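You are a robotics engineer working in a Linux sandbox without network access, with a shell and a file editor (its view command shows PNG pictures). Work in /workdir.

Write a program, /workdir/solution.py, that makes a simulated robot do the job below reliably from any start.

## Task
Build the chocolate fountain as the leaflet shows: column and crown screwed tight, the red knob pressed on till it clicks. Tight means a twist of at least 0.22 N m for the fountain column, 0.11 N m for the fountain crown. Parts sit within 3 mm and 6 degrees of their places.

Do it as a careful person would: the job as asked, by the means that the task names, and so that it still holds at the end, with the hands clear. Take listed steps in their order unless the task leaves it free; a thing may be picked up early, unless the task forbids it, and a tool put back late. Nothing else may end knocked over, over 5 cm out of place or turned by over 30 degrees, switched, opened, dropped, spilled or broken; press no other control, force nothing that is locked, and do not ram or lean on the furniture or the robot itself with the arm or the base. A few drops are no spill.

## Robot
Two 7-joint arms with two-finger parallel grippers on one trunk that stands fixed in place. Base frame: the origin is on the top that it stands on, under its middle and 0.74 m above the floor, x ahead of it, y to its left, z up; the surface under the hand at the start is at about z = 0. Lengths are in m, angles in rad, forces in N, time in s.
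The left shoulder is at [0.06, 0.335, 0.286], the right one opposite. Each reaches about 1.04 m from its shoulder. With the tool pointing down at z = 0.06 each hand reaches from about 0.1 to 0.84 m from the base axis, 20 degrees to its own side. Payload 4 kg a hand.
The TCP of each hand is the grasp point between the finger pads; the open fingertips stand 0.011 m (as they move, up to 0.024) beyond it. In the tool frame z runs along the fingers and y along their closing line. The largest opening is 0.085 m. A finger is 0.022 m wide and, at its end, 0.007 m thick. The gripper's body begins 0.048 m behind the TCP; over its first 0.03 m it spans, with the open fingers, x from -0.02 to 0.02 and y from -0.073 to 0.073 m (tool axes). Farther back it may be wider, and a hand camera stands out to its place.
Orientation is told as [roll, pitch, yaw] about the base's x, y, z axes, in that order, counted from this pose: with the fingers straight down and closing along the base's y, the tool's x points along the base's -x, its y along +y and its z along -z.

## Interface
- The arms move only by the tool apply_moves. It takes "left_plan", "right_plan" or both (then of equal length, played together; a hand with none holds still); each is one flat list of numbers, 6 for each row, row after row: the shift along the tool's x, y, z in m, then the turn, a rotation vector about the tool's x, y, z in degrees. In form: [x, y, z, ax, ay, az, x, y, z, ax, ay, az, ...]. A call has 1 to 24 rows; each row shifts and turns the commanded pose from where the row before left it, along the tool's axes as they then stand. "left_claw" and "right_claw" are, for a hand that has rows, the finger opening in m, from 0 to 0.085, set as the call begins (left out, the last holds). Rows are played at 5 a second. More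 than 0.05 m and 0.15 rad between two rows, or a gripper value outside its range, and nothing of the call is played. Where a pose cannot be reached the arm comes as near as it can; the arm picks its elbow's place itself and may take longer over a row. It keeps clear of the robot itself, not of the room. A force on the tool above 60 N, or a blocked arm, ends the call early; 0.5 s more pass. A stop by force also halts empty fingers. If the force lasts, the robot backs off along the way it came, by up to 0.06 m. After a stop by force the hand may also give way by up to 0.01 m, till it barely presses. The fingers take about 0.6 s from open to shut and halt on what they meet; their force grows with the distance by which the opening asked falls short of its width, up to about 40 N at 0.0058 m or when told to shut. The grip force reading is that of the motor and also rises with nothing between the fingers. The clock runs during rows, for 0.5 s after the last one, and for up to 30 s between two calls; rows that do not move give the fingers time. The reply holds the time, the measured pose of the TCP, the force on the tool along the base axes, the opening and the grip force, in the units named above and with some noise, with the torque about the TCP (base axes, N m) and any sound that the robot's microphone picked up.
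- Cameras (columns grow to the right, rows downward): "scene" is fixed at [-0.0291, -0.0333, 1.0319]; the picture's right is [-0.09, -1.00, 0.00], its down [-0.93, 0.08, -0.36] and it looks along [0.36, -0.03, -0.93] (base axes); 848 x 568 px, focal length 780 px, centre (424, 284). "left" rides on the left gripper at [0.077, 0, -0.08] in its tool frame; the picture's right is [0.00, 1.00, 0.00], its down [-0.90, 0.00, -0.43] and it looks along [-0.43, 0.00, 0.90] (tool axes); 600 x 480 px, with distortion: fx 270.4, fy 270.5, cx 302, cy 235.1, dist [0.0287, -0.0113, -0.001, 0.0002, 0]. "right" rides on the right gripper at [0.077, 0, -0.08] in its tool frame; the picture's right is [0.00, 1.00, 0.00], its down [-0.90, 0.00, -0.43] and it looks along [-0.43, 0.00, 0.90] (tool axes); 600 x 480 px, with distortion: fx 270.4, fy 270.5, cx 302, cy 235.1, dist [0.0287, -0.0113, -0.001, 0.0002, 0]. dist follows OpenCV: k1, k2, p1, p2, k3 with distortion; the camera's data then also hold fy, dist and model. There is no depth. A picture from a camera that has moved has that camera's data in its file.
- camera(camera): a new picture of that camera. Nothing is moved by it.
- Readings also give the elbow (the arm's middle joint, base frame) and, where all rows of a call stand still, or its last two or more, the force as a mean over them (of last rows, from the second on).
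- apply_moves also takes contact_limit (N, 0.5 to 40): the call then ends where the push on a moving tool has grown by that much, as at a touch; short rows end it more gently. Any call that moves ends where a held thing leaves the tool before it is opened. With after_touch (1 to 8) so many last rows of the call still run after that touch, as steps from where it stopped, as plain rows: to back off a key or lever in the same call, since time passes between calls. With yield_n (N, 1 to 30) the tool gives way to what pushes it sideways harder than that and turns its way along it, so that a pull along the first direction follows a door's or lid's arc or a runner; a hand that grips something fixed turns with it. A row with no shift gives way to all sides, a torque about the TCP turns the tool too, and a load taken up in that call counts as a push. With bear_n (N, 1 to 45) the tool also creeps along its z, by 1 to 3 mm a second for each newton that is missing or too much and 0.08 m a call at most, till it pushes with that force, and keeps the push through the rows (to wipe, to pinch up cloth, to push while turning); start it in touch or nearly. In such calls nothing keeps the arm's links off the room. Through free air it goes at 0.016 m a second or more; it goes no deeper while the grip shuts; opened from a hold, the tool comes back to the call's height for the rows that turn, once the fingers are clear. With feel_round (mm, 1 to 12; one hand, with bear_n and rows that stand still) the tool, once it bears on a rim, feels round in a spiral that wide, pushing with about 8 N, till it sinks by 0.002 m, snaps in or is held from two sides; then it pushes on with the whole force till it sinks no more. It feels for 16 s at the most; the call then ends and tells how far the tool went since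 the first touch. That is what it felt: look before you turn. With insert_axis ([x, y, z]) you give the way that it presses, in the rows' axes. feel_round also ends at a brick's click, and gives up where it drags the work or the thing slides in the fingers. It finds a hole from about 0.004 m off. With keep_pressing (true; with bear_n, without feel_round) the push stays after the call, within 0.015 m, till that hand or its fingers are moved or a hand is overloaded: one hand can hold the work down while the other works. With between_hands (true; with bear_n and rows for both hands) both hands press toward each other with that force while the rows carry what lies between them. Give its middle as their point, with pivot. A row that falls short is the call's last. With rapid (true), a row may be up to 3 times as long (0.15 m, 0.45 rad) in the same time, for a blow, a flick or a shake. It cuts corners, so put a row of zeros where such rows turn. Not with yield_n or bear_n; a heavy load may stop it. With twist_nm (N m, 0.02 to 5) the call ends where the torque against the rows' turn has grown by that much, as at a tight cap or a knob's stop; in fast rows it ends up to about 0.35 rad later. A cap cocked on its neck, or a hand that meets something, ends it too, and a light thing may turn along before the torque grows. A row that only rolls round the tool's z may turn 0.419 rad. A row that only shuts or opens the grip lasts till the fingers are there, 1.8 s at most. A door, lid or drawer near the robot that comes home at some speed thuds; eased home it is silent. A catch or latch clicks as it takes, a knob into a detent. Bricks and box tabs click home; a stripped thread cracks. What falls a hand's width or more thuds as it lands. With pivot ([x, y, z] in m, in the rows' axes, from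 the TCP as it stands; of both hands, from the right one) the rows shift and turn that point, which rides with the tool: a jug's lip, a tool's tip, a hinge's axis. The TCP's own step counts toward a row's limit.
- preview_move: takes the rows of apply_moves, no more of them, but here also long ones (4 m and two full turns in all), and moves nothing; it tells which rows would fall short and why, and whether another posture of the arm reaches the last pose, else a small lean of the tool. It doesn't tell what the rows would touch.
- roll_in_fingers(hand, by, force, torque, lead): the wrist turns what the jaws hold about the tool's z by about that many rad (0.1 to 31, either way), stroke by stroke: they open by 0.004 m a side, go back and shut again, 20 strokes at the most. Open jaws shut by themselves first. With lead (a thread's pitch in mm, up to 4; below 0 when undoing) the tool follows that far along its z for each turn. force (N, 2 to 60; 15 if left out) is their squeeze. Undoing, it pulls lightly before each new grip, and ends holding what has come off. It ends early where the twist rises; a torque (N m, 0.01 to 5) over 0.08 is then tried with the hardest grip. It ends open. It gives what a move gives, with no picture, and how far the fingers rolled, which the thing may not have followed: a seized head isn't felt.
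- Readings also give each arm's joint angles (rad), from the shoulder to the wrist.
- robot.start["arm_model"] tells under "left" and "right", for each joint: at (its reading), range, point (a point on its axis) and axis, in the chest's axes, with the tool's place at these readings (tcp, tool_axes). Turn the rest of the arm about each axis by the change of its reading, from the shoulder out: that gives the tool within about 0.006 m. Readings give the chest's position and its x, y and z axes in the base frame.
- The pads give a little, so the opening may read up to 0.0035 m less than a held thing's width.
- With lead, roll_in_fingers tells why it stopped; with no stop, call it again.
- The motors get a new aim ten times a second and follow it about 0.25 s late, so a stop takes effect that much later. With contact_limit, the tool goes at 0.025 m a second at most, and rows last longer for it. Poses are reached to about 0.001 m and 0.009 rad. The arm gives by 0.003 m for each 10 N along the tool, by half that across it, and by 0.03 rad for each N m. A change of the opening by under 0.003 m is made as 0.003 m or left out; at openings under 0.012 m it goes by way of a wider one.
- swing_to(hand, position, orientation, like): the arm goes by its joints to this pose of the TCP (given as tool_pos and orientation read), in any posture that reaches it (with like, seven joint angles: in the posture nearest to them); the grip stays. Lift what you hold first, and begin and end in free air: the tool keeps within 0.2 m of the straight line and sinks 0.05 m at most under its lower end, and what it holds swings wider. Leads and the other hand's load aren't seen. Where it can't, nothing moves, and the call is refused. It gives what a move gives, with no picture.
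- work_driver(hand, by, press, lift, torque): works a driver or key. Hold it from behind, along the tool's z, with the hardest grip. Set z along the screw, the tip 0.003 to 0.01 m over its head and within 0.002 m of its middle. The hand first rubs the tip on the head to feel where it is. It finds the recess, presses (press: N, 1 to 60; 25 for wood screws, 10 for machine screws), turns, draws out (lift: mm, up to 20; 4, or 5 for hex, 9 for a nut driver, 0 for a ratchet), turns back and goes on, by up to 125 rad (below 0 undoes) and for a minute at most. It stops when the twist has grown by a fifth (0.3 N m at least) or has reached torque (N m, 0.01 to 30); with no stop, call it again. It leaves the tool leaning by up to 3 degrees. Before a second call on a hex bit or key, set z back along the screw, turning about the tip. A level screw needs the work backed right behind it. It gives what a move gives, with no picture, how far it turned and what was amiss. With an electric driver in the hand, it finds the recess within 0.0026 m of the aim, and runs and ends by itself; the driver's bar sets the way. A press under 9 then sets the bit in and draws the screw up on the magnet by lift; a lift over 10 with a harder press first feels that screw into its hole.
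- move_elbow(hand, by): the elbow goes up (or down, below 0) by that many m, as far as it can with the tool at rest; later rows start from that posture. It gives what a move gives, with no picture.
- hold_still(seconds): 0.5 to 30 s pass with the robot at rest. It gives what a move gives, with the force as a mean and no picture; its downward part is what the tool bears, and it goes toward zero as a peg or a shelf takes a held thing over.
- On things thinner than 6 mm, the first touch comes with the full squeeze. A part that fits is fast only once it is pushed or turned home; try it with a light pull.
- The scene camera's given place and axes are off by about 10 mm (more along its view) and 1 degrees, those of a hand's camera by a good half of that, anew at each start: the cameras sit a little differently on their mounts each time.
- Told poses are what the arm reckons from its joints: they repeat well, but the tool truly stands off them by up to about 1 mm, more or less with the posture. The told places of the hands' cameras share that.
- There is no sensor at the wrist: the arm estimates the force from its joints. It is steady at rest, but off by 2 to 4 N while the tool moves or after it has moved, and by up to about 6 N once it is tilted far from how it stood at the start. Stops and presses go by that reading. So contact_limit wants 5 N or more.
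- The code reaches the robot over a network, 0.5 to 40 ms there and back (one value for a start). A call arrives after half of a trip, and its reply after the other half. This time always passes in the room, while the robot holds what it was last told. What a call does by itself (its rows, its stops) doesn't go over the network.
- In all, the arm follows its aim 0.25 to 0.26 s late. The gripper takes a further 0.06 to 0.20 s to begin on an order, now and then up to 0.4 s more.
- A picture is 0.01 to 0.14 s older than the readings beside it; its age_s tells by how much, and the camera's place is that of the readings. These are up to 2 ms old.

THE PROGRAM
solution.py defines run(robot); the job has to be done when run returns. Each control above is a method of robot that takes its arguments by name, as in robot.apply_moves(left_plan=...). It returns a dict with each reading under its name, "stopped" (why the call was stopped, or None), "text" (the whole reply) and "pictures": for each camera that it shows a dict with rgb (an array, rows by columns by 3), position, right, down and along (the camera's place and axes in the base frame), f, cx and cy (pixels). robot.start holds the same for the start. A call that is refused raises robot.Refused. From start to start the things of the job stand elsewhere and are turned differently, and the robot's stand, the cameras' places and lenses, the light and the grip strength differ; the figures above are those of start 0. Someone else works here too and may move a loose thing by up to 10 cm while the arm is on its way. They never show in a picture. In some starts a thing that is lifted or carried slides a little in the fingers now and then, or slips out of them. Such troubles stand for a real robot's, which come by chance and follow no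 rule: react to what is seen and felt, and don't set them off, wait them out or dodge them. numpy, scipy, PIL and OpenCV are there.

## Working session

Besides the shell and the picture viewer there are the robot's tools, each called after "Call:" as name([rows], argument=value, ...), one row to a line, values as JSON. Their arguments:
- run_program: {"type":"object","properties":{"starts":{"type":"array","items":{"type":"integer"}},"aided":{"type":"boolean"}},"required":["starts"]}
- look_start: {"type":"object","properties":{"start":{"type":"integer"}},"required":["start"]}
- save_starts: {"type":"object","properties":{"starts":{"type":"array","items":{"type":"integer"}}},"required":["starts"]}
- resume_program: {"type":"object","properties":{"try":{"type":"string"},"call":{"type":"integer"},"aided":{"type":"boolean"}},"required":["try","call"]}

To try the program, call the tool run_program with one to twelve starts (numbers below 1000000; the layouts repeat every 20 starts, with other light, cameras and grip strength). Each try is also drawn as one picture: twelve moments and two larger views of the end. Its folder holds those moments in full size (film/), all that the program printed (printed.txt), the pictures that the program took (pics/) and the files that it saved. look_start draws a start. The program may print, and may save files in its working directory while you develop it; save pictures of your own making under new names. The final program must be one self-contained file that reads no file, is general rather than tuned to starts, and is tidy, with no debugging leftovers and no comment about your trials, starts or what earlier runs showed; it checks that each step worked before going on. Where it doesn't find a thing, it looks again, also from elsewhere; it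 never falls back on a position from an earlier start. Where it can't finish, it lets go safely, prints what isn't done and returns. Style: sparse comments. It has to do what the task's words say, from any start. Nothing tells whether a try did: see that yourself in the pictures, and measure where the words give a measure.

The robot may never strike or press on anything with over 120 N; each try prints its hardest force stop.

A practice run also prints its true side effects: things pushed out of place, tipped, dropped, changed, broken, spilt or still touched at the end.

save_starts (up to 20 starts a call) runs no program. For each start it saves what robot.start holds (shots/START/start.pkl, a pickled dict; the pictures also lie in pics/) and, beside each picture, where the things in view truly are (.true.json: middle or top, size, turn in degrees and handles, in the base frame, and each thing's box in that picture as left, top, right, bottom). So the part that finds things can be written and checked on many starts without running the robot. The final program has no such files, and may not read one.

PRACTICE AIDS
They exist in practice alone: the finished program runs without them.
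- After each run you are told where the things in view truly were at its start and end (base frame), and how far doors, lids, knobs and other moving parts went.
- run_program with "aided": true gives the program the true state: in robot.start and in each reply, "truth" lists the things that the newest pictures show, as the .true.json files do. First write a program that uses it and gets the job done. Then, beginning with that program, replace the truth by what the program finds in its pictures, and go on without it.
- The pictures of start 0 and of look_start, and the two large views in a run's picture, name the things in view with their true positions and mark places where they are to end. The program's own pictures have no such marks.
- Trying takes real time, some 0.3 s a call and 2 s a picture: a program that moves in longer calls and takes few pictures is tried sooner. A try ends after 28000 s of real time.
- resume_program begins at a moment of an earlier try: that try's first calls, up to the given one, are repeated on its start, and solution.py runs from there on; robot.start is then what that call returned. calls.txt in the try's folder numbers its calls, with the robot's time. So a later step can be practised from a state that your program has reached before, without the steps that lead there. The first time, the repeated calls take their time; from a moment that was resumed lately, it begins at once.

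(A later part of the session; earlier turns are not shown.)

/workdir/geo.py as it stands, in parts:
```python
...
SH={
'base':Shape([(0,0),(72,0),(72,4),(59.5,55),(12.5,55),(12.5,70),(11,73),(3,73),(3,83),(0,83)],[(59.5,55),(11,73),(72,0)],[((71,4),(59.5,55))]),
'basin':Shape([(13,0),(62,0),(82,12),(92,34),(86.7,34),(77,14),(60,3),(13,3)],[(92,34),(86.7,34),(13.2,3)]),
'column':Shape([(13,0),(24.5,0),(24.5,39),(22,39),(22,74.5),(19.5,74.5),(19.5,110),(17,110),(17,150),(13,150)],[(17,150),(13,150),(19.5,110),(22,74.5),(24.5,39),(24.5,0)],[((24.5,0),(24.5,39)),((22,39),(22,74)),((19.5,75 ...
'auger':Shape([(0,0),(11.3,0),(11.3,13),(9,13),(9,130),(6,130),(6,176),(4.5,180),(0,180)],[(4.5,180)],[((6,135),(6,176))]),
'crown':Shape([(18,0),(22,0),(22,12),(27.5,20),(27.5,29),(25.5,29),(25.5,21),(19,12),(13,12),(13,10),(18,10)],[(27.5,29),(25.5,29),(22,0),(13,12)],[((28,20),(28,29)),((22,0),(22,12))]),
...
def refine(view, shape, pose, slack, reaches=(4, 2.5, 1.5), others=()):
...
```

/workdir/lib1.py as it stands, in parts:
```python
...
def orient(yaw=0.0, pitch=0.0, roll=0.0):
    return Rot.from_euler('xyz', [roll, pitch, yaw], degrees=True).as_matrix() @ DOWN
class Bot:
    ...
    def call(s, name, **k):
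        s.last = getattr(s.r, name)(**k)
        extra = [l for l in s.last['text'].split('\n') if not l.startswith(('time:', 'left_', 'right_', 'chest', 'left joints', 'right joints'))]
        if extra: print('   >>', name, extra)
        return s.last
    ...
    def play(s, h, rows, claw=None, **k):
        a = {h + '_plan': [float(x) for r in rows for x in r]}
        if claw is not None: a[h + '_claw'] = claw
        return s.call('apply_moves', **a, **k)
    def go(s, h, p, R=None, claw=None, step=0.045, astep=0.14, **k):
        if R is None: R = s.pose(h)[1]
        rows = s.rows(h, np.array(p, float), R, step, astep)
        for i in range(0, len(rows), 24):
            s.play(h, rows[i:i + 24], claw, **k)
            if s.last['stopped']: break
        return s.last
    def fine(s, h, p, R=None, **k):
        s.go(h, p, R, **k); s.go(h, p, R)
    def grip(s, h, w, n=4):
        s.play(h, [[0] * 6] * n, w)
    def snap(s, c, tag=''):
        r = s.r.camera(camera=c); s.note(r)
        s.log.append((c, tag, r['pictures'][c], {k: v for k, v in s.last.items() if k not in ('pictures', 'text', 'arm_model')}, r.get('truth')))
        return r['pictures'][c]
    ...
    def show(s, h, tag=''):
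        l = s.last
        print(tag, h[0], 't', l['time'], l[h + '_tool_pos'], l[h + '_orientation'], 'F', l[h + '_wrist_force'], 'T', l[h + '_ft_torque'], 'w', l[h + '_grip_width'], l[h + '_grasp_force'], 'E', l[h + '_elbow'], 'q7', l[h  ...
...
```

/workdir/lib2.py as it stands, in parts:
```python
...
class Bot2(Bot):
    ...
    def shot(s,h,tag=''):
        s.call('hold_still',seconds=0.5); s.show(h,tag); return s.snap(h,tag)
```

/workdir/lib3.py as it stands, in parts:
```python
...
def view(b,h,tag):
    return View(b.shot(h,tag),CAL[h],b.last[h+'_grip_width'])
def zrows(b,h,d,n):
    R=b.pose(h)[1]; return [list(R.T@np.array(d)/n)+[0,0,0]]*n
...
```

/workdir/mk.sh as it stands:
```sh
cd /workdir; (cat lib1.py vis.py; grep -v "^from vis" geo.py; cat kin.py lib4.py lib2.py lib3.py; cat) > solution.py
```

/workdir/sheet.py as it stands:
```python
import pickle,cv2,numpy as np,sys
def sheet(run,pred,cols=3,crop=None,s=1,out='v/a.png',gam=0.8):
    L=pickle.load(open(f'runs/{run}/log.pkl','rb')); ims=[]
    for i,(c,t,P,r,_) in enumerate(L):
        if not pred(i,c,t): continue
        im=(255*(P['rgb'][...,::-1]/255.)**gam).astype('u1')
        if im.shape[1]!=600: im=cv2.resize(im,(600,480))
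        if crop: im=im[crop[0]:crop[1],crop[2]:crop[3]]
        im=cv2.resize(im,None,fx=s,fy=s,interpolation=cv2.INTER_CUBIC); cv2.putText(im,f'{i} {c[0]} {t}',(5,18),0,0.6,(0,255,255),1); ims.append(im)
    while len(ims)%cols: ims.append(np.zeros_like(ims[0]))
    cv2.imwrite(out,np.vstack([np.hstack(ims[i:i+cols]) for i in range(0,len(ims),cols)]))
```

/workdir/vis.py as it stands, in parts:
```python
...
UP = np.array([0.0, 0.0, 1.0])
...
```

View /workdir/v/a.png

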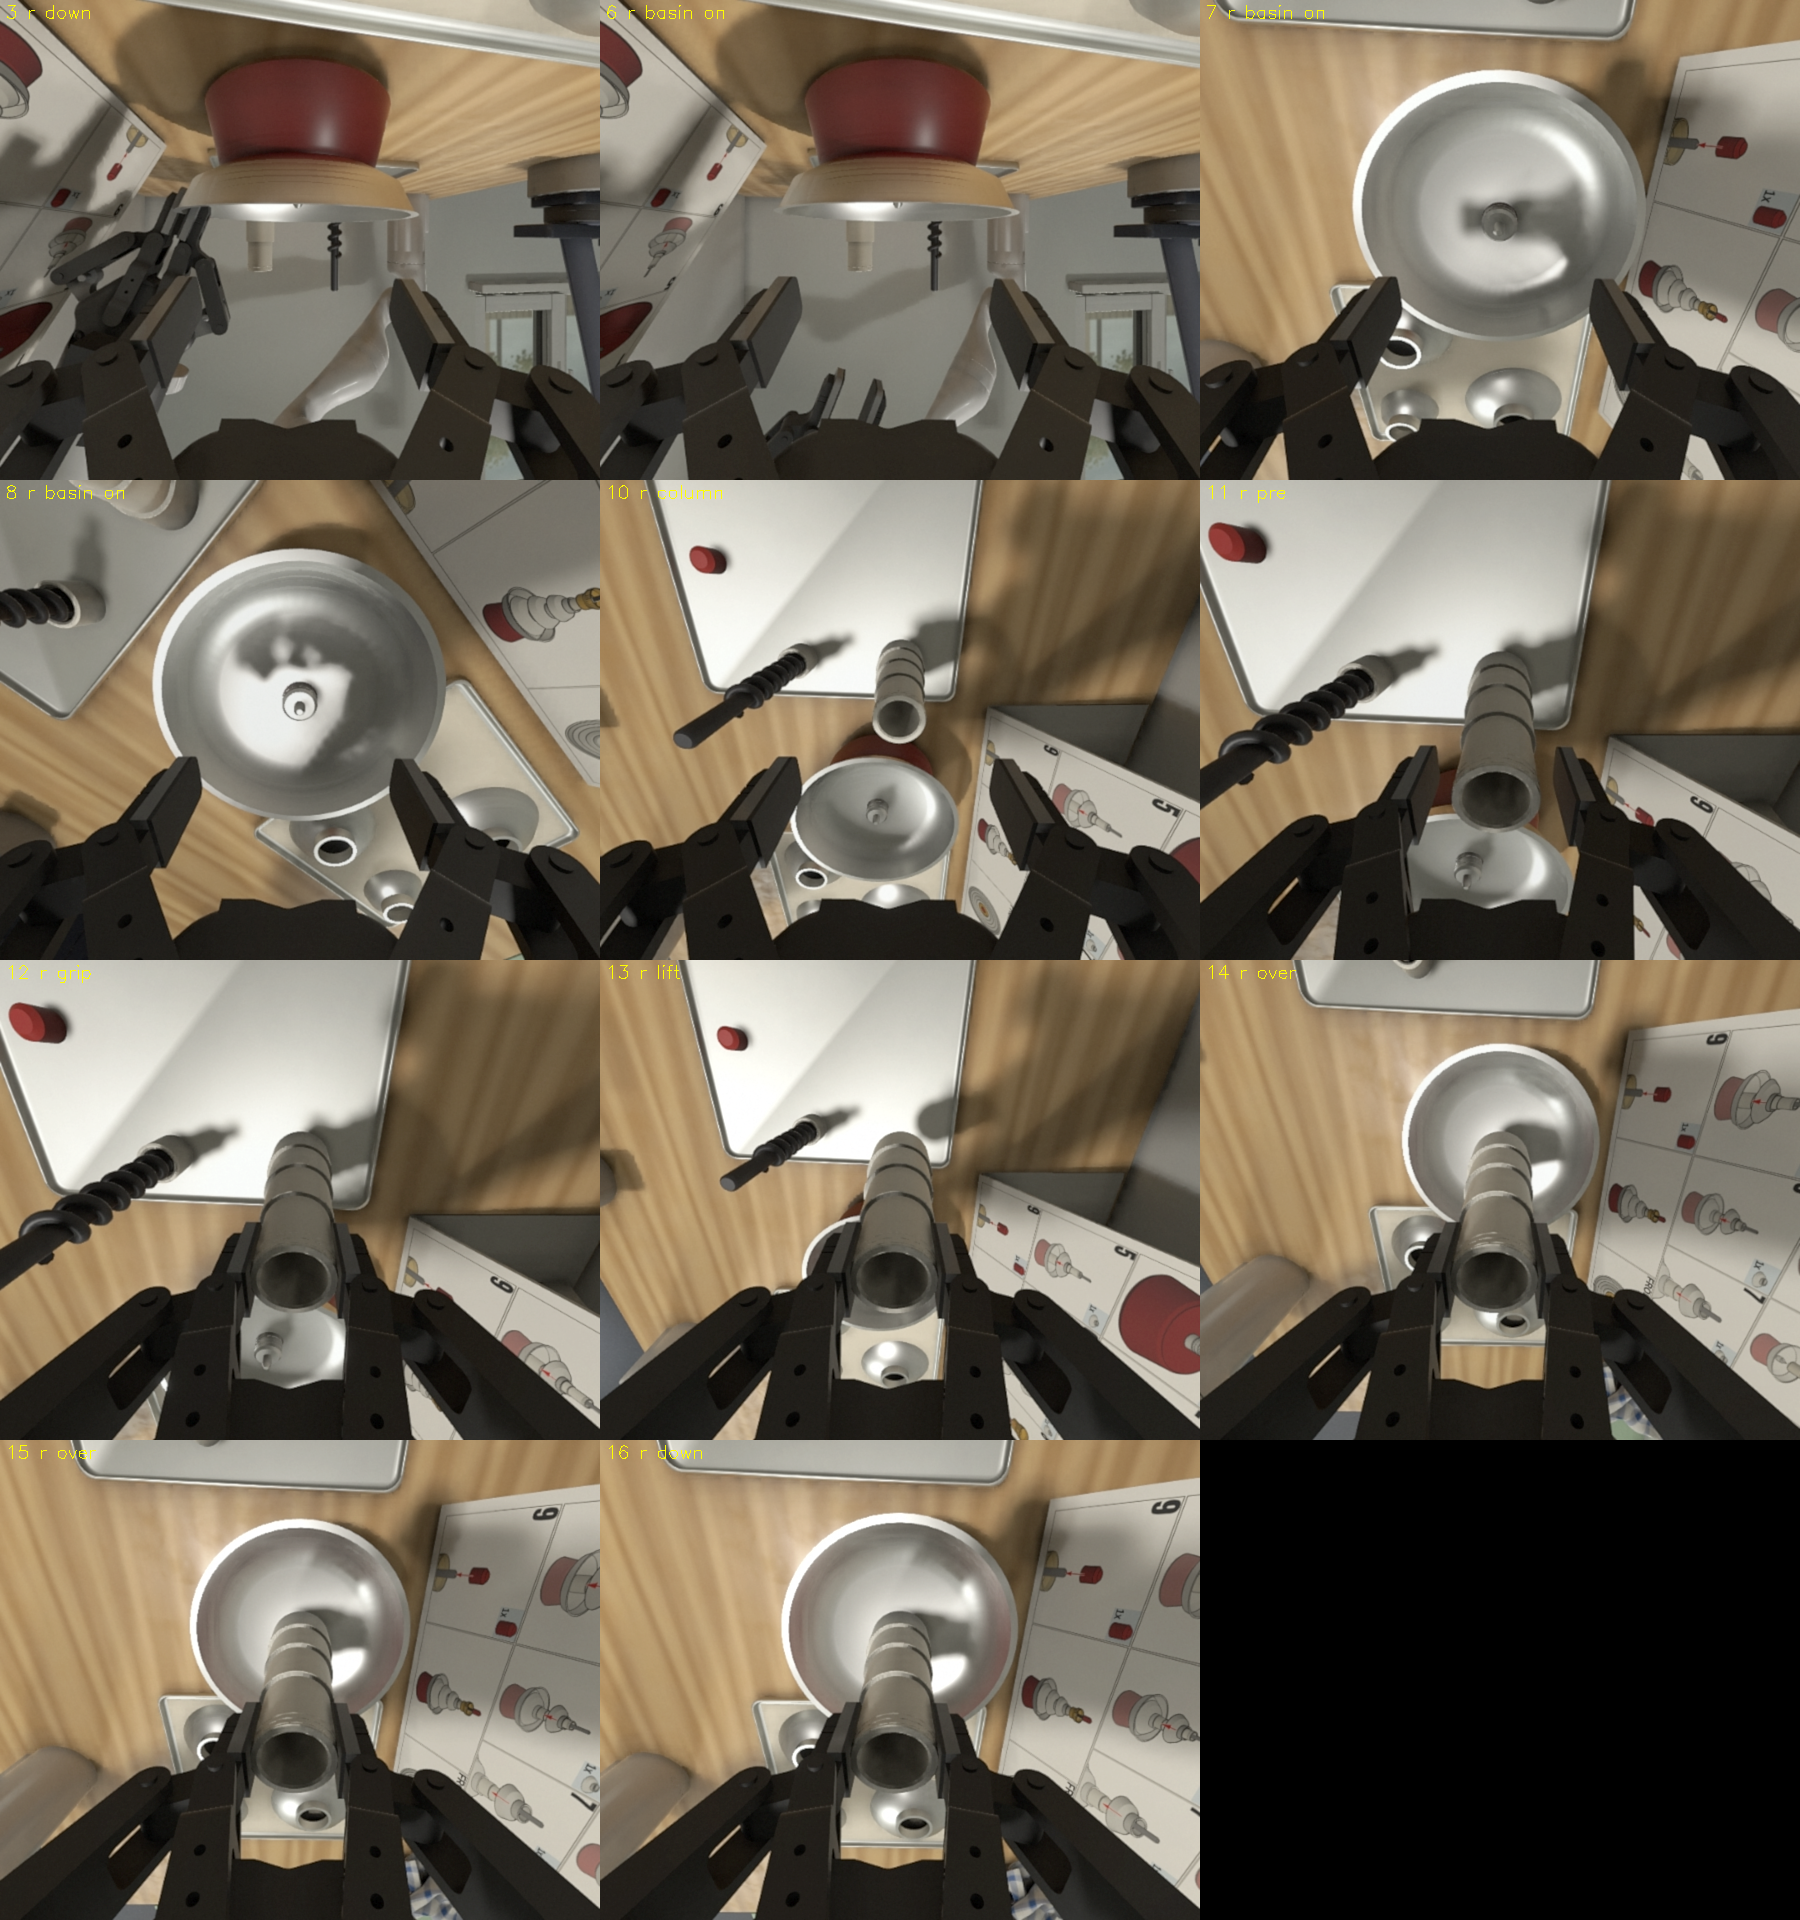

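```bash
cd /workdir && bash mk.sh <<'EOF'
def st(b,*names):
    b.snap('scene','truth'); b.snap(Rr,'truth')
    for n in names: t=b.truth[n]; print('   T',n,t['centre'],t['yaw'],t['tilt'],t['foot_top_z'],{k:v for k,v in t.items() if k not in ('name','centre','size','yaw','tilt','foot_top_z','box')})
def main(b):
    b.call('hold_still',seconds=0.5); b.show(Rr)
    b.grip(Rr,0.045,3); b.show(Rr,'open'); st(b,'fountain column','fountain base')
    b.fine(Rr,[0.412,-0.098,0.2056],orient(-90)); b.show(Rr)
    for k in range(3):
        r=b.call('roll_in_fingers',hand=Rr,by=6.0,force=25,torque=0.3,lead=3); b.show(Rr,'roll'); print({k:v for k,v in r.items() if k not in ('text','pictures','truth') and not k.startswith(('left','right','chest'))})
        st(b,'fountain column','fountain base','fountain basin')
EOF
```

```text
(no output)
```

Call:
resume_program(try="007_start0", call=124, aided=true)

```text
start 0: the program ran to its end; ended at 226 s after 15 calls; force stops 0; side effects: none; picture: runs/008_start0/film.png
truly, at the start (base frame, m): fountain base middle [0.412, -0.098, 0.042], turned -91.0 degrees; fountain basin middle [0.404, 0.218, 0.021], turned -92.0 degrees; fountain auger middle [0.329, 0.07, 0.097], turned -92.0 degrees; large fountain tier middle [0.432, -0.391, 0.02], turned -91.0 degrees; middle fountain tier middle [0.303, -0.265, 0.02], turned -91.0 degrees; small fountain tier middle [0.287, -0.41, 0.02], turned -91.0 degrees; fountain column middle [0.439, 0.066, 0.079], turned -92.0 degrees; fountain crown middle [0.263, 0.262, 0.019], turned -92.0 degrees; auger knob middle [0.259, 0.162, 0.016], turned -92.0 degrees; leaflet middle [0.644, -0.198, 0.133], turned -89.0 degrees; tier tray middle [0.372, -0.336, 0.006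], turned -91.0 degrees; basin tray middle [0.363, 0.174, 0.017], turned -92.0 degrees
truly, at the end (base frame, m): fountain base middle [0.412, -0.098, 0.042], turned -92.0 degrees; fountain basin middle [0.412, -0.098, 0.072], turned -125.0 degrees; fountain auger middle [0.329, 0.07, 0.097], turned -92.0 degrees; large fountain tier middle [0.432, -0.391, 0.02], turned -91.0 degrees; middle fountain tier middle [0.303, -0.265, 0.02], turned -91.0 degrees; small fountain tier middle [0.287, -0.41, 0.02], turned -91.0 degrees; fountain column middle [0.412, -0.098, 0.133], turned -101.0 degrees; fountain crown middle [0.263, 0.262, 0.019], turned -92.0 degrees; auger knob middle [0.259, 0.162, 0.016], turned -92.0 degrees; leaflet middle [0.644, -0.198, 0.133], turned -89.0 degrees; tier tray middle [0.372, -0.336, 0.006], turned -91.0 degrees; basin tray middle [0.363, 0.174, 0.017], turned -92.0 degrees
 r t 151.3 [0.4122, -0.0998, 0.2055] [0.0, -0.007, -1.574] F [-0.8, -3.8, -0.8] T [0.13, 0.12, -0.05] w 0.0341 39.7 E [0.1712, -0.2191, 0.676] q7 1.126
open r t 152.6 [0.4126, -0.0974, 0.2056] [0.0, 0.002, -1.566] F [-1.2, -0.5, 0.2] T [0.11, 0.15, 0.02] w 0.0452 0.1 E [0.1712, -0.2191, 0.676] q7 1.136
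   T fountain column [0.412, -0.098, 0.139] -92.0 0 [0.064, 0.214] {}
   T fountain base [0.412, -0.098, 0.042] -91.0 0 [0.0, 0.083] {}
 r t 154.2 [0.4117, -0.0974, 0.2057] [0.0, -0.007, -1.574] F [0.0, 0.4, -0.1] T [0.14, 0.23, 0.04] w 0.0452 0.1 E [0.1709, -0.2182, 0.6759] q7 1.119
   >> roll_in_fingers ['fingers rolled: 6.004', 'strokes: 3']
roll r t 178.0 [0.4124, -0.098, 0.2025] [0.007, 0.003, 1.859] F [-0.9, 0.5, 0.9] T [0.15, 0.35, -0.05] w 0.0512 0.1 E [0.1468, -0.1641, 0.6631] q7 -1.508
{'stopped': None, 'time': 178.0, 'fingers rolled': 6.004, 'strokes': 3}
   T fountain column [0.412, -0.098, 0.136] -76.0 0 [0.061, 0.211] {}
   T fountain base [0.412, -0.098, 0.042] -91.0 0 [0.0, 0.083] {}
   T fountain basin [0.412, -0.098, 0.072] -124.0 0 [0.055, 0.089] {}
   >> roll_in_fingers ['fingers rolled: 6.004', 'strokes: 4']
roll r t 211.9 [0.4128, -0.0986, 0.1988] [0.016, 0.009, 2.138] F [-1.4, -0.3, 0.9] T [0.31, 0.11, -0.11] w 0.0512 0.0 E [0.1611, -0.186, 0.6681] q7 -1.333
{'stopped': None, 'time': 211.9, 'fingers rolled': 6.004, 'strokes': 4}
   T fountain column [0.412, -0.099, 0.133] -60.0 0 [0.058, 0.208] {}
   T fountain base [0.412, -0.099, 0.042] -91.0 0 [0.0, 0.083] {}
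   T fountain basin [0.412, -0.099, 0.072] -124.0 0 [0.055, 0.089] {}
   >> roll_in_fingers ['fingers rolled: 0.716', 'strokes: 2', 'stopped: the twist at the wrist rose to the torque asked for']
roll r t 226.3 [0.4125, -0.0983, 0.1989] [0.007, 0.0, 2.353] F [-0.6, 0.9, 0.6] T [-0.04, 0.04, -0.05] w 0.0508 0.1 E [0.165, -0.198, 0.671] q7 -1.155
{'stopped': 'the twist at the wrist rose to the torque asked for', 'time': 226.3, 'fingers rolled': 0.716, 'strokes': 2}
   T fountain column [0.412, -0.098, 0.133] -101.0 0 [0.058, 0.208] {}
   T fountain base [0.412, -0.098, 0.042] -92.0 0 [0.0, 0.083] {}
   T fountain basin [0.412, -0.098, 0.072] -125.0 0 [0.055, 0.089] {}
```

```bash
cd /workdir && tail -4 runs/008_start0/calls.txt && cat >> lib3.py <<'EOF'
def st(b,*names,cam='right'):
    b.snap(cam,'truth')
    for n in names: t=b.truth[n]; print('   T',n,t['centre'],t['yaw'],t['tilt'],t['foot_top_z'])
def twist(b,h,step,n,names):
    for k in range(n):
        b.play(h,[[0,0,0,0,0,step]]+[[0]*6]*3); l=b.last
        print('yaw %.1f Tz %.2f'%(np.degrees(l[h+'_orientation'][2]),l[h+'_ft_torque'][2]),l[h+'_wrist_force'],end='')
        if k%3==2: b.snap('scene'); b.snap(h); print([b.truth[n]['yaw'] for n in names],end='')
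        print()
EOF
bash mk.sh <<'EOF'
def main(b):
    b.call('hold_still',seconds=0.5); b.show(Rr)
    b.fine(Rr,[0.412,-0.098,0.199],orient(-90-90)); b.show(Rr)
    N=['fountain column','fountain base']
    print('free'); twist(b,Rr,2,3,N); twist(b,Rr,-2,3,N)
    b.grip(Rr,0,4); b.show(Rr)
    print('tighten'); twist(b,Rr,1.5,15,N)
    print('loosen'); twist(b,Rr,-1.5,24,N)
    b.log=[]
EOF
```

```text
136 212.0 s camera
137 226.3 s roll_in_fingers
138 226.3 s camera
139 226.4 s camera
```

Call:
resume_program(try="008_start0", call=137, aided=true)

```text
start 0: the program ran to its end; ended at 292 s after 79 calls; force stops 0; side effects: fountain column is still touched; picture: runs/009_start0/film.png
truly, at the start (base frame, m): fountain base middle [0.412, -0.098, 0.042], turned -91.0 degrees; fountain basin middle [0.404, 0.218, 0.021], turned -92.0 degrees; fountain auger middle [0.329, 0.07, 0.097], turned -92.0 degrees; large fountain tier middle [0.432, -0.391, 0.02], turned -91.0 degrees; middle fountain tier middle [0.303, -0.265, 0.02], turned -91.0 degrees; small fountain tier middle [0.287, -0.41, 0.02], turned -91.0 degrees; fountain column middle [0.439, 0.066, 0.079], turned -92.0 degrees; fountain crown middle [0.263, 0.262, 0.019], turned -92.0 degrees; auger knob middle [0.259, 0.162, 0.016], turned -92.0 degrees; leaflet middle [0.644, -0.198, 0.133], turned -89.0 degrees; tier tray middle [0.372, -0.336, 0.006], turned -91.0 degrees; basin tray middle [0.363, 0.174, 0.017], turned -92.0 degrees
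truly, at the end (base frame, m): fountain base middle [0.412, -0.098, 0.042], turned -92.0 degrees; fountain basin middle [0.412, -0.098, 0.072], turned -125.0 degrees; fountain auger middle [0.329, 0.07, 0.097], turned -92.0 degrees; large fountain tier middle [0.432, -0.391, 0.02], turned -91.0 degrees; middle fountain tier middle [0.303, -0.265, 0.02], turned -91.0 degrees; small fountain tier middle [0.287, -0.41, 0.02], turned -91.0 degrees; fountain column middle [0.412, -0.098, 0.133], turned -91.0 degrees; fountain crown middle [0.263, 0.262, 0.019], turned -92.0 degrees; auger knob middle [0.259, 0.162, 0.016], turned -92.0 degrees; leaflet middle [0.644, -0.198, 0.133], turned -89.0 degrees; tier tray middle [0.372, -0.336, 0.006], turned -91.0 degrees; basin tray middle [0.363, 0.174, 0.017], turned -92.0 degrees
 r t 227.3 [0.4123, -0.0981, 0.199] [0.007, 0.0, 2.353] F [-0.5, 0.8, 0.6] T [0.0, 0.06, -0.03] w 0.0508 0.0 E [0.1652, -0.1981, 0.671] q7 -1.155
 r t 229.8 [0.4122, -0.0982, 0.1992] [0.002, 0.0, 3.136] F [-0.4, -0.1, 0.3] T [0.32, 0.21, -0.1] w 0.0508 0.2 E [0.176, -0.22, 0.6751] q7 -0.459
free
yaw 178.0 Tz -0.15 [-0.8, 0.0, 0.3]
yaw 176.1 Tz -0.07 [-0.6, 0.4, -0.4]
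yaw 173.8 Tz 0.09 [-0.7, 0.7, 1.1][-101.0, -92.0]
yaw 175.8 Tz 0.12 [-0.7, 1.0, 1.2]
yaw 178.0 Tz 0.01 [-0.6, 1.0, 1.0]
yaw 180.0 Tz -0.07 [-0.6, 0.6, 1.2][-101.0, -92.0]
 r t 239.6 [0.4121, -0.098, 0.1989] [0.004, -0.002, 3.142] F [-0.8, 0.7, 0.8] T [0.03, 0.02, -0.32] w 0.0331 39.5 E [0.1761, -0.2198, 0.6751] q7 -0.459
tighten
yaw 179.3 Tz 0.50 [0.3, 0.3, 0.6]
yaw 177.8 Tz 0.42 [1.5, -0.5, 1.0]
yaw 176.3 Tz 0.47 [2.2, 0.2, 1.1][-101.0, -92.0]
yaw 174.9 Tz 0.48 [-0.1, -0.2, 1.6]
yaw 173.4 Tz 0.40 [-0.8, -0.8, 0.9]
yaw 171.6 Tz 0.20 [-0.8, -2.0, -0.1][-101.0, -92.0]
yaw 170.3 Tz 0.32 [-0.7, -1.9, 0.0]
yaw 168.4 Tz 0.31 [-1.0, -1.3, 0.6]
yaw 166.8 Tz 0.22 [-0.3, -0.5, 0.5][-101.0, -92.0]
yaw 165.4 Tz 0.28 [-0.1, -0.7, 1.0]
yaw 163.8 Tz 0.23 [0.7, -0.9, 0.4]
yaw 162.3 Tz 0.07 [0.4, -0.8, 1.0][-101.0, -92.0]
yaw 160.6 Tz 0.03 [-0.1, 0.1, 1.0]
yaw 159.5 Tz 0.20 [-0.9, 0.0, 0.9]
yaw 158.2 Tz 0.26 [-1.0, 0.4, 1.3][-101.0, -92.0]
loosen
yaw 158.2 Tz -0.31 [-1.2, 0.9, 0.9]
yaw 159.5 Tz -0.63 [-0.4, 0.6, 0.1]
yaw 160.8 Tz -0.60 [-0.8, 0.7, -0.5][-101.0, -92.0]
yaw 162.4 Tz -0.47 [-0.7, 0.6, -0.1]
yaw 164.1 Tz -0.29 [-0.7, 1.5, 0.5]
yaw 165.8 Tz -0.45 [-1.3, 0.7, 0.4][-101.0, -92.0]
yaw 167.2 Tz -0.31 [-1.2, 1.7, 0.4]
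yaw 168.8 Tz -0.29 [-0.5, 0.3, 0.8]
yaw 170.2 Tz -0.30 [-1.3, 0.5, 0.1][-101.0, -92.0]
yaw 171.7 Tz -0.42 [-1.1, -0.1, 0.3]
yaw 173.3 Tz -0.44 [-0.7, -0.5, 0.0]
yaw 174.9 Tz -0.43 [-1.9, 0.1, 0.0][-101.0, -92.0]
yaw 176.6 Tz -0.26 [-1.0, 0.4, -0.6]
yaw 178.1 Tz -0.38 [-0.5, 0.2, -0.8]
yaw 179.4 Tz -0.52 [-0.1, 0.5, -0.7][-101.0, -92.0]
yaw -179.3 Tz -0.51 [-0.4, 1.0, -0.2]
yaw -178.0 Tz -0.37 [-0.7, 0.9, 0.0]
yaw -176.4 Tz -0.41 [-0.8, 1.3, -0.1][-100.0, -92.0]
yaw -174.5 Tz -0.06 [-0.6, 0.8, 0.2]
yaw -172.5 Tz 0.11 [-0.4, 1.6, -0.1]
yaw -171.1 Tz 0.21 [-1.0, 1.2, -0.2][-95.0, -92.0]
yaw -169.6 Tz 0.04 [-0.9, 0.5, -0.4]
yaw -168.2 Tz 0.04 [-1.5, 0.9, 0.2]
yaw -166.8 Tz 0.04 [-1.3, 0.9, 0.0][-91.0, -92.0]
```

```bash
cd /workdir && bash mk.sh <<'EOF'
def main(b):
    b.call('hold_still',seconds=0.5); b.show(Rr)
    B=np.array([0.412,-0.098,0])
    for tq in (0.3,0.6):
        b.fine(Rr,B+[0,0,0.199],orient(-170)); 
        r=b.call('roll_in_fingers',hand=Rr,by=2.0,force=25,torque=tq,lead=3); b.show(Rr,'roll')
        st(b,'fountain column','fountain base','fountain basin')
    b.go(Rr,B+[0,0,0.27],claw=0.085); b.go(Rr,B+[0,0,0.27],orient(-90)); v=view(b,Rr,'column on')
    pose,s=refine(v,SH['column'],(B+[0,0,0.058],UP),[.003,.003,.002,.01,.01]); print(pose,s)
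    A=np.array([0.329,0.07,0])
    b.go(Rr,A+[0,0,0.27],orient(-90)); b.fine(Rr,A+[0,0,0.22],orient(-90),claw=0.035); v=view(b,Rr,'auger')
    pose,s=refine(v,SH['auger'],(A+[0,0,0.007],UP),[.003,.003,.0005,.02,.02]); print(pose,s)
    A=(pose[0]+pose[1]*0.17)*[1,1,0]
    b.fine(Rr,A+[0,0,0.178],orient(-90)); b.shot(Rr,'pre'); b.grip(Rr,0,4); b.shot(Rr,'grip')
    b.go(Rr,A+[0,0,0.23],step=0.02); b.go(Rr,A+[0,0,0.41]); v=view(b,Rr,'lift')
    pose,s=refine(v,SH['auger'],(A+[0,0,0.239],UP),[.003,.003,.002,.03,.03]); print(pose,s); st(b,'fountain auger')
    b.fine(Rr,B+[0,0,0.41],orient(-90)); b.fine(Rr,B+[0,0,0.171+0.215],orient(-90)); v=view(b,Rr,'over'); st(b,'fountain auger')
    b.play(Rr,zrows(b,Rr,[0,0,-0.06],12),contact_limit=5); b.show(Rr,'down'); v=view(b,Rr,'down')
    b.play(Rr,zrows(b,Rr,[0,0,-0.1],20),contact_limit=5); b.show(Rr,'down'); v=view(b,Rr,'down')
    st(b,'fountain auger')
    b.grip(Rr,0.035,4); b.shot(Rr,'open'); st(b,'fountain auger')
    b.go(Rr,B+[0,0,0.3]); b.shot(Rr,'auger on')
EOF
```

```text
(no output)
```

Call:
resume_program(try="008_start0", call=137, aided=true)

```text
start 0: the program ran to its end; ended at 285 s after 51 calls; force stops 0; side effects: none; picture: runs/010_start0/film.png
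truly, at the start (base frame, m): fountain base middle [0.412, -0.098, 0.042], turned -91.0 degrees; fountain basin middle [0.404, 0.218, 0.021], turned -92.0 degrees; fountain auger middle [0.329, 0.07, 0.097], turned -92.0 degrees; large fountain tier middle [0.432, -0.391, 0.02], turned -91.0 degrees; middle fountain tier middle [0.303, -0.265, 0.02], turned -91.0 degrees; small fountain tier middle [0.287, -0.41, 0.02], turned -91.0 degrees; fountain column middle [0.439, 0.066, 0.079], turned -92.0 degrees; fountain crown middle [0.263, 0.262, 0.019], turned -92.0 degrees; auger knob middle [0.259, 0.162, 0.016], turned -92.0 degrees; leaflet middle [0.644, -0.198, 0.133], turned -89.0 degrees; tier tray middle [0.372, -0.336, 0.006], turned -91.0 degrees; basin tray middle [0.363, 0.174, 0.017], turned -92.0 degrees
truly, at the end (base frame, m): fountain base middle [0.411, -0.098, 0.042], turned -94.0 degrees; fountain basin middle [0.411, -0.098, 0.072], turned -127.0 degrees; fountain auger middle [0.329, 0.07, 0.097], turned -92.0 degrees; large fountain tier middle [0.432, -0.391, 0.02], turned -91.0 degrees; middle fountain tier middle [0.303, -0.265, 0.02], turned -91.0 degrees; small fountain tier middle [0.287, -0.41, 0.02], turned -91.0 degrees; fountain column middle [0.411, -0.098, 0.133], turned -104.0 degrees; fountain crown middle [0.263, 0.262, 0.019], turned -92.0 degrees; auger knob middle [0.259, 0.162, 0.016], turned -92.0 degrees; leaflet middle [0.644, -0.198, 0.133], turned -89.0 degrees; basin tray middle [0.363, 0.174, 0.017], turned -92.0 degrees; tier tray middle [0.372, -0.336, 0.006], turned -91.0 degrees
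07, 0.187]
   >> apply_moves ['right hand out of reach, approached as far as the arm can: row 1 (row 1: joint 6, 7 at its end (1 is at the shoulder); short by 0.017 m and 0.14 rad)']
   >> apply_moves ['right hand out of reach, approached as far as the arm can: row 1 (row 1: joint 6, 7 at its end (1 is at the shoulder); short by 0.017 m and 0.14 rad)']
   >> apply_moves ['right hand out of reach, approached as far as the arm can: row 1 (row 1: joint 6, 7 at its end (1 is at the shoulder); short by 0.014 m and 0.14 rad)']
   >> apply_moves ['right hand out of reach, approached as far as the arm can: row 1 (row 1: joint 6, 7 at its end (1 is at the shoulder); short by 0.014 m and 0.14 rad)']
over r t 274.4 [0.4056, -0.0984, 0.2705] [0.012, -0.01, -0.489] F [-0.6, -0.2, 0.3] T [0.19, 0.36, -0.11] w 0.0 32.0 E [0.1619, 0.0481, 0.44] q7 -3.068
   T fountain auger [0.329, 0.07, 0.097] -92.0 0 [0.007, 0.187]
   >> apply_moves ["stopped in row 10 (right hand): the force on the tool changed by as much as was asked; the commanded pose now lies on the row's line, as far along as the tool got"]
down r t 277.0 [0.4056, -0.099, 0.2315] [0.012, -0.01, -0.489] F [-0.4, 0.1, 1.9] T [0.07, 0.31, -0.05] w 0.0 31.9 E [0.153, 0.0559, 0.4271] q7 -3.06
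down r t 278.0 [0.4056, -0.099, 0.2315] [0.012, -0.01, -0.489] F [-0.5, 0.2, 1.8] T [0.07, 0.3, -0.07] w 0.0 32.4 E [0.153, 0.0559, 0.4271] q7 -3.06
   >> apply_moves ["stopped in row 2 (right hand): the force on the tool changed by as much as was asked; the commanded pose now lies on the row's line, as far along as the tool got"]
down r t 279.0 [0.4057, -0.0991, 0.2315] [0.012, -0.01, -0.489] F [0.1, 0.4, 1.5] T [-0.04, 0.24, -0.12] w 0.0 32.5 E [0.153, 0.0551, 0.4279] q7 -3.061
down r t 280.0 [0.4056, -0.0991, 0.2315] [0.012, -0.01, -0.489] F [0.0, 0.3, 1.7] T [-0.04, 0.21, -0.12] w 0.0 32.6 E [0.153, 0.0551, 0.4279] q7 -3.061
   T fountain auger [0.329, 0.07, 0.097] -92.0 0 [0.007, 0.187]
open r t 282.8 [0.4056, -0.0991, 0.2315] [0.012, -0.01, -0.489] F [-0.2, 0.6, 1.0] T [-0.09, 0.19, -0.17] w 0.0348 0.1 E [0.153, 0.0551, 0.4279] q7 -3.061
   T fountain auger [0.329, 0.07, 0.097] -92.0 0 [0.007, 0.187]
   >> apply_moves ['right hand out of reach, approached as far as the arm can: row 2 (row 2: joint 6, 7 at its end (1 is at the shoulder); short by 0.024 m and 0.0 rad)']
auger on r t 284.9 [0.4089, -0.0998, 0.2769] [0.012, -0.013, -0.478] F [-1.6, 0.6, 0.2] T [0.03, 0.08, -0.16] w 0.0348 0.1 E [0.1649, 0.046, 0.4431] q7 -3.061
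```

```bash
cd /workdir && head -32 runs/010_start0/printed.txt | cut -c1-230; cat runs/010_start0/calls.txt | sed -n 136,160p
```

```text
 r t 227.3 [0.4123, -0.0981, 0.199] [0.007, 0.0, 2.353] F [-0.5, 0.8, 0.6] T [0.0, 0.06, -0.03] w 0.0508 0.0 E [0.1652, -0.1981, 0.671] q7 -1.155
   >> roll_in_fingers ['fingers rolled: 0.14', 'strokes: 2', 'stopped: the twist at the wrist rose to the torque asked for']
roll r t 242.3 [0.4128, -0.0981, 0.1988] [-0.004, 0.002, -3.11] F [-0.6, 1.1, 0.4] T [0.03, 0.24, -0.11] w 0.0508 0.0 E [0.177, -0.223, 0.6761] q7 -0.428
   T fountain column [0.412, -0.098, 0.133] -101.0 0 [0.058, 0.208]
   T fountain base [0.412, -0.098, 0.042] -92.0 0 [0.0, 0.083]
   T fountain basin [0.412, -0.098, 0.072] -125.0 0 [0.055, 0.089]
   >> roll_in_fingers ['fingers rolled: 2.007', 'strokes: 2']
roll r t 253.1 [0.4116, -0.0984, 0.198] [0.0, 0.0, 1.32] F [0.0, 1.3, -0.3] T [-0.22, 0.43, -0.01] w 0.0512 0.0 E [0.1632, -0.198, 0.672] q7 -2.178
   T fountain column [0.411, -0.098, 0.133] -104.0 0 [0.058, 0.208]
   T fountain base [0.411, -0.098, 0.042] -94.0 0 [0.0, 0.083]
   T fountain basin [0.411, -0.098, 0.072] -127.0 0 [0.055, 0.089]
   >> apply_moves ['right hand out of reach, approached as far as the arm can: row 14 (row 14: joint 6, 7 at its end (1 is at the shoulder); short by 0.001 m and 0.14 rad)']
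column on r t 258.7 [0.412, -0.0988, 0.2694] [-0.002, 0.0, -0.468] F [-0.9, 0.0, 0.2] T [0.12, 0.21, -0.11] w 0.0852 0.1 E [0.17, 0.046, 0.4389] q7 -3.058
(array([ 0.4112, -0.1005,  0.0574]), array([0.0002, 0.0043, 1.    ])) 0.6878382537053142
   >> apply_moves ['right hand out of reach, approached as far as the arm can: row 1 (row 1: joint 6, 7 at its end (1 is at the shoulder); short by 0.024 m and 0.14 rad)']
   >> apply_moves ['right hand out of reach, approached as far as the arm can: row 1 (row 1: joint 6, 7 at its end (1 is at the shoulder); short by 0.024 m and 0.14 rad)']
   >> apply_moves ['right hand out of reach, approached as far as the arm can: row 1 (row 1: joint 6, 7 at its end (1 is at the shoulder); short by 0.024 m and 0.14 rad)']
auger r t 262.5 [0.412, -0.0988, 0.2693] [-0.002, 0.0, -0.468] F [-0.9, 0.1, 0.2] T [0.11, 0.19, -0.12] w 0.0348 0.1 E [0.17, 0.046, 0.4389] q7 -3.058
(array([0.329, 0.07 , 0.007]), array([0., 0., 1.])) 0.0
   >> apply_moves ['right hand out of reach, approached as far as the arm can: row 1 (row 1: joint 6, 7 at its end (1 is at the shoulder); short by 0.026 m and 0.14 rad)']
   >> apply_moves ['right hand out of reach, approached as far as the arm can: row 1 (row 1: joint 6, 7 at its end (1 is at the shoulder); short by 0.025 m and 0.14 rad)']
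pre r t 265.0 [0.411, -0.0983, 0.2683] [-0.002, 0.0, -0.476] F [-0.9, -0.1, -0.2] T [0.19, 0.26, -0.17] w 0.0348 0.1 E [0.1689, 0.0471, 0.4379] q7 -3.065
grip r t 267.8 [0.411, -0.0983, 0.2683] [-0.002, 0.0, -0.476] F [-0.9, -0.4, -0.1] T [0.22, 0.25, -0.16] w 0.0 32.4 E [0.1689, 0.0471, 0.4379] q7 -3.065
   >> apply_moves ['right hand out of reach, approached as far as the arm can: row 1 (row 1: joint 6, 7 at its end (1 is at the shoulder); short by 0.015 m and 0.0 rad)']
   >> apply_moves ['right hand out of reach, approached as far as the arm can: row 1 (row 1: joint 6, 7 at its end (1 is at the shoulder); short by 0.036 m and 0.0 rad)']
lift r t 270.3 [0.4064, -0.0942, 0.2682] [0.002, -0.005, -0.471] F [-0.1, 0.8, 0.4] T [0.2, 0.42, -0.13] w 0.0 32.2 E [0.162, 0.049, 0.4371] q7 -3.068
(array([0.329, 0.07 , 0.239]), array([0., 0., 1.])) 0.0
   T fountain auger [0.329, 0.07, 0.097] -92.0 0 [0.007, 0.187]
   >> apply_moves ['right hand out of reach, approached as far as the arm can: row 1 (row 1: joint 6, 7 at its end (1 is at the shoulder); short by 0.017 m and 0.14 rad)']
   >> apply_moves ['right hand out of reach, approached as far as the arm can: row 1 (row 1: joint 6, 7 at its end (1 is at the shoulder); short by 0.017 m and 0.14 rad)']
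   >> apply_moves ['right hand out of reach, approached as far as the arm can: row 1 (row 1: joint 6, 7 at its end (1 is at the shoulder); short by 0.014 m and 0.14 rad)']
   >> apply_moves ['right hand out of reach, approached as far as the arm can: row 1 (row 1: joint 6, 7 at its end (1 is at the shoulder); short by 0.014 m and 0.14 rad)']
136 212.0 s camera
137 226.3 s roll_in_fingers
138 227.3 s hold_still
139 229.3 s apply_moves
140 230.0 s apply_moves
141 242.3 s roll_in_fingers
142 242.3 s camera
143 243.2 s apply_moves
144 244.0 s apply_moves
145 253.1 s roll_in_fingers
146 253.1 s camera
147 254.2 s apply_moves
148 257.7 s apply_moves
149 258.7 s hold_still
150 258.8 s camera
151 259.5 s apply_moves
152 260.8 s apply_moves
153 261.5 s apply_moves
154 262.5 s hold_still
155 262.5 s camera
156 263.3 s apply_moves
157 264.0 s apply_moves
158 265.0 s hold_still
159 265.0 s camera
160 266.8 s apply_moves
```

```bash
cd /workdir && bash mk.sh <<'EOF'
def main(b):
    b.call('hold_still',seconds=0.5); b.show(Rr)
    B=np.array([0.412,-0.098,0])
    b.go(Rr,B+[0,0,0.27],orient(-170),claw=0.085); b.go(Rr,B+[0,0,0.27],orient(-90)); v=view(b,Rr,'column on')
    pose,s=refine(v,SH['column'],(B+[0,0,0.058],UP),[.003,.003,.002,.01,.01]); print(pose,s)
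    A=np.array([0.329,0.07,0])
    b.go(Rr,A+[0,0,0.27],orient(-90)); b.fine(Rr,A+[0,0,0.22],orient(-90),claw=0.035); v=view(b,Rr,'auger')
    pose,s=refine(v,SH['auger'],(A+[0,0,0.007],UP),[.003,.003,.0005,.02,.02]); print(pose,s)
    A=(pose[0]+pose[1]*0.17)*[1,1,0]
    b.fine(Rr,A+[0,0,0.178],orient(-90)); b.shot(Rr,'pre'); b.grip(Rr,0,4); b.shot(Rr,'grip')
    b.go(Rr,A+[0,0,0.23],step=0.02); b.go(Rr,A+[0,0,0.41]); v=view(b,Rr,'lift')
    pose,s=refine(v,SH['auger'],(A+[0,0,0.239],UP),[.003,.003,.002,.03,.03]); print(pose,s); st(b,'fountain auger')
    b.fine(Rr,B+[0,0,0.41],orient(-90)); b.fine(Rr,B+[0,0,0.171+0.215],orient(-90)); v=view(b,Rr,'over'); st(b,'fountain auger')
    b.play(Rr,zrows(b,Rr,[0,0,-0.06],12),contact_limit=5); b.show(Rr,'down'); v=view(b,Rr,'down')
    b.play(Rr,zrows(b,Rr,[0,0,-0.1],20),contact_limit=5); b.show(Rr,'down'); v=view(b,Rr,'down')
    st(b,'fountain auger')
    b.grip(Rr,0.035,4); b.shot(Rr,'open'); st(b,'fountain auger')
    b.go(Rr,B+[0,0,0.3]); b.shot(Rr,'auger on')
EOF
```

```text
(no output)
```

Call:
resume_program(try="008_start0", call=137, aided=true)

```text
start 0: the program ran to its end; ended at 268 s after 43 calls; force stops 0; side effects: none; picture: runs/011_start0/film.png
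truly, at the start (base frame, m): fountain base middle [0.412, -0.098, 0.042], turned -91.0 degrees; fountain basin middle [0.404, 0.218, 0.021], turned -92.0 degrees; fountain auger middle [0.329, 0.07, 0.097], turned -92.0 degrees; large fountain tier middle [0.432, -0.391, 0.02], turned -91.0 degrees; middle fountain tier middle [0.303, -0.265, 0.02], turned -91.0 degrees; small fountain tier middle [0.287, -0.41, 0.02], turned -91.0 degrees; fountain column middle [0.439, 0.066, 0.079], turned -92.0 degrees; fountain crown middle [0.263, 0.262, 0.019], turned -92.0 degrees; auger knob middle [0.259, 0.162, 0.016], turned -92.0 degrees; leaflet middle [0.644, -0.198, 0.133], turned -89.0 degrees; tier tray middle [0.372, -0.336, 0.006], turned -91.0 degrees; basin tray middle [0.363, 0.174, 0.017], turned -92.0 degrees
truly, at the end (base frame, m): fountain base middle [0.412, -0.098, 0.042], turned -92.0 degrees; fountain basin middle [0.412, -0.098, 0.072], turned -125.0 degrees; fountain auger middle [0.413, -0.098, 0.163], turned -91.0 degrees; large fountain tier middle [0.432, -0.391, 0.02], turned -91.0 degrees; middle fountain tier middle [0.303, -0.265, 0.02], turned -91.0 degrees; small fountain tier middle [0.287, -0.41, 0.02], turned -91.0 degrees; fountain column middle [0.412, -0.098, 0.133], turned -101.0 degrees; fountain crown middle [0.263, 0.262, 0.019], turned -92.0 degrees; auger knob middle [0.259, 0.162, 0.016], turned -92.0 degrees; basin tray middle [0.363, 0.174, 0.017], turned -92.0 degrees; leaflet middle [0.644, -0.198, 0.133], turned -89.0 degrees; tier tray middle [0.372, -0.336, 0.006], turned -91.0 degrees
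 [-0.005, 0.005, -1.576] F [-0.7, 0.9, -0.6] T [0.11, 0.27, -0.03] w 0.0848 0.0 E [0.167, -0.2621, 0.6872] q7 1.007
(array([ 0.4113, -0.0995,  0.0584]), array([0.002 , 0.0039, 1.    ])) 0.6575135258067034
auger r t 237.8 [0.3293, 0.0698, 0.2191] [0.002, -0.002, -1.569] F [0.0, 0.3, 0.5] T [0.18, 0.29, -0.03] w 0.0352 0.0 E [0.177, -0.173, 0.6579] q7 0.581
(array([0.329 , 0.0694, 0.007 ]), array([ 0.0008, -0.0016,  1.    ])) 0.5677461037694632
pre r t 240.3 [0.3288, 0.069, 0.178] [0.002, 0.0, -1.569] F [0.3, 0.1, 1.1] T [0.11, 0.41, -0.24] w 0.0352 0.0 E [0.187, -0.16, 0.6493] q7 0.576
grip r t 243.1 [0.3286, 0.0689, 0.1778] [0.002, 0.0, -1.578] F [-0.4, -0.4, 0.6] T [0.14, 0.34, -0.24] w 0.0116 40.2 E [0.187, -0.16, 0.6493] q7 0.569
lift r t 246.9 [0.329, 0.0686, 0.4104] [0.002, 0.0, -1.578] F [0.2, -0.7, -0.3] T [0.29, 0.31, -0.08] w 0.0116 39.6 E [0.164, -0.195, 0.6699] q7 0.571
(array([0.3291, 0.069 , 0.2389]), array([-0.0021, -0.0035,  1.    ])) 0.5998438690971718
   T fountain auger [0.329, 0.069, 0.329] -92.0 0 [0.239, 0.419]
over r t 252.6 [0.4126, -0.0984, 0.3863] [0.005, 0.004, -1.569] F [-0.3, 0.3, 0.0] T [0.11, 0.28, 0.11] w 0.0116 40.2 E [0.149, -0.274, 0.693] q7 1.007
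   T fountain auger [0.413, -0.097, 0.305] -91.0 0 [0.215, 0.395]
down r t 256.4 [0.4123, -0.0988, 0.327] [0.005, 0.004, -1.569] F [0.1, 0.7, 0.1] T [0.08, 0.34, 0.11] w 0.0116 39.7 E [0.1529, -0.272, 0.692] q7 1.005
down r t 257.4 [0.4123, -0.0987, 0.3268] [0.005, 0.004, -1.569] F [0.1, 0.6, 0.0] T [0.09, 0.36, 0.11] w 0.0116 39.7 E [0.1541, -0.272, 0.6919] q7 1.005
   >> apply_moves ["stopped in row 19 (right hand): the force on the tool changed by as much as was asked; the commanded pose now lies on the row's line, as far along as the tool got"]
down r t 261.7 [0.4128, -0.099, 0.2438] [0.003, 0.002, -1.569] F [-0.6, 0.8, 1.1] T [0.2, 0.11, 0.13] w 0.0116 39.3 E [0.1739, -0.2593, 0.6851] q7 1.004
down r t 262.7 [0.4129, -0.0989, 0.2438] [0.003, 0.002, -1.569] F [-0.7, 0.9, 0.8] T [0.19, 0.1, 0.1] w 0.0116 39.8 E [0.1751, -0.259, 0.684] q7 1.004
   T fountain auger [0.413, -0.098, 0.163] -91.0 0 [0.073, 0.253]
open r t 265.6 [0.4129, -0.0989, 0.2438] [0.003, 0.002, -1.569] F [-0.6, 0.9, 0.7] T [0.22, 0.09, 0.1] w 0.0352 0.1 E [0.1751, -0.259, 0.684] q7 1.004
   T fountain auger [0.413, -0.098, 0.163] -91.0 0 [0.073, 0.253]
auger on r t 267.6 [0.4121, -0.0977, 0.2998] [0.003, 0.002, -1.569] F [0.3, 0.5, 0.2] T [0.23, 0.22, -0.17] w 0.0352 0.0 E [0.1598, -0.2689, 0.6898] q7 0.998
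```

```bash
cd /workdir && cat runs/011_start0/printed.txt | cut -c1-200 | head -14; tail -2 runs/011_start0/calls.txt; python -c "
from sheet import *
sheet('011_start0',lambda i,c,t:t!='truth',cols=4,crop=(60,480,100,500),s=1.1)"
```

```text
 r t 227.3 [0.4123, -0.0981, 0.199] [0.007, 0.0, 2.353] F [-0.5, 0.8, 0.6] T [0.0, 0.06, -0.03] w 0.0508 0.0 E [0.1652, -0.1981, 0.671] q7 -1.155
column on r t 232.8 [0.4119, -0.0974, 0.2697] [-0.005, 0.005, -1.576] F [-0.7, 0.9, -0.6] T [0.11, 0.27, -0.03] w 0.0848 0.0 E [0.167, -0.2621, 0.6872] q7 1.007
(array([ 0.4113, -0.0995,  0.0584]), array([0.002 , 0.0039, 1.    ])) 0.6575135258067034
auger r t 237.8 [0.3293, 0.0698, 0.2191] [0.002, -0.002, -1.569] F [0.0, 0.3, 0.5] T [0.18, 0.29, -0.03] w 0.0352 0.0 E [0.177, -0.173, 0.6579] q7 0.581
(array([0.329 , 0.0694, 0.007 ]), array([ 0.0008, -0.0016,  1.    ])) 0.5677461037694632
pre r t 240.3 [0.3288, 0.069, 0.178] [0.002, 0.0, -1.569] F [0.3, 0.1, 1.1] T [0.11, 0.41, -0.24] w 0.0352 0.0 E [0.187, -0.16, 0.6493] q7 0.576
grip r t 243.1 [0.3286, 0.0689, 0.1778] [0.002, 0.0, -1.578] F [-0.4, -0.4, 0.6] T [0.14, 0.34, -0.24] w 0.0116 40.2 E [0.187, -0.16, 0.6493] q7 0.569
lift r t 246.9 [0.329, 0.0686, 0.4104] [0.002, 0.0, -1.578] F [0.2, -0.7, -0.3] T [0.29, 0.31, -0.08] w 0.0116 39.6 E [0.164, -0.195, 0.6699] q7 0.571
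(array([0.3291, 0.069 , 0.2389]), array([-0.0021, -0.0035,  1.    ])) 0.5998438690971718
   T fountain auger [0.329, 0.069, 0.329] -92.0 0 [0.239, 0.419]
over r t 252.6 [0.4126, -0.0984, 0.3863] [0.005, 0.004, -1.569] F [-0.3, 0.3, 0.0] T [0.11, 0.28, 0.11] w 0.0116 40.2 E [0.149, -0.274, 0.693] q7 1.007
   T fountain auger [0.413, -0.097, 0.305] -91.0 0 [0.215, 0.395]
down r t 256.4 [0.4123, -0.0988, 0.327] [0.005, 0.004, -1.569] F [0.1, 0.7, 0.1] T [0.08, 0.34, 0.11] w 0.0116 39.7 E [0.1529, -0.272, 0.692] q7 1.005
down r t 257.4 [0.4123, -0.0987, 0.3268] [0.005, 0.004, -1.569] F [0.1, 0.6, 0.0] T [0.09, 0.36, 0.11] w 0.0116 39.7 E [0.1541, -0.272, 0.6919] q7 1.005
179 267.6 s hold_still
180 267.6 s camera
```

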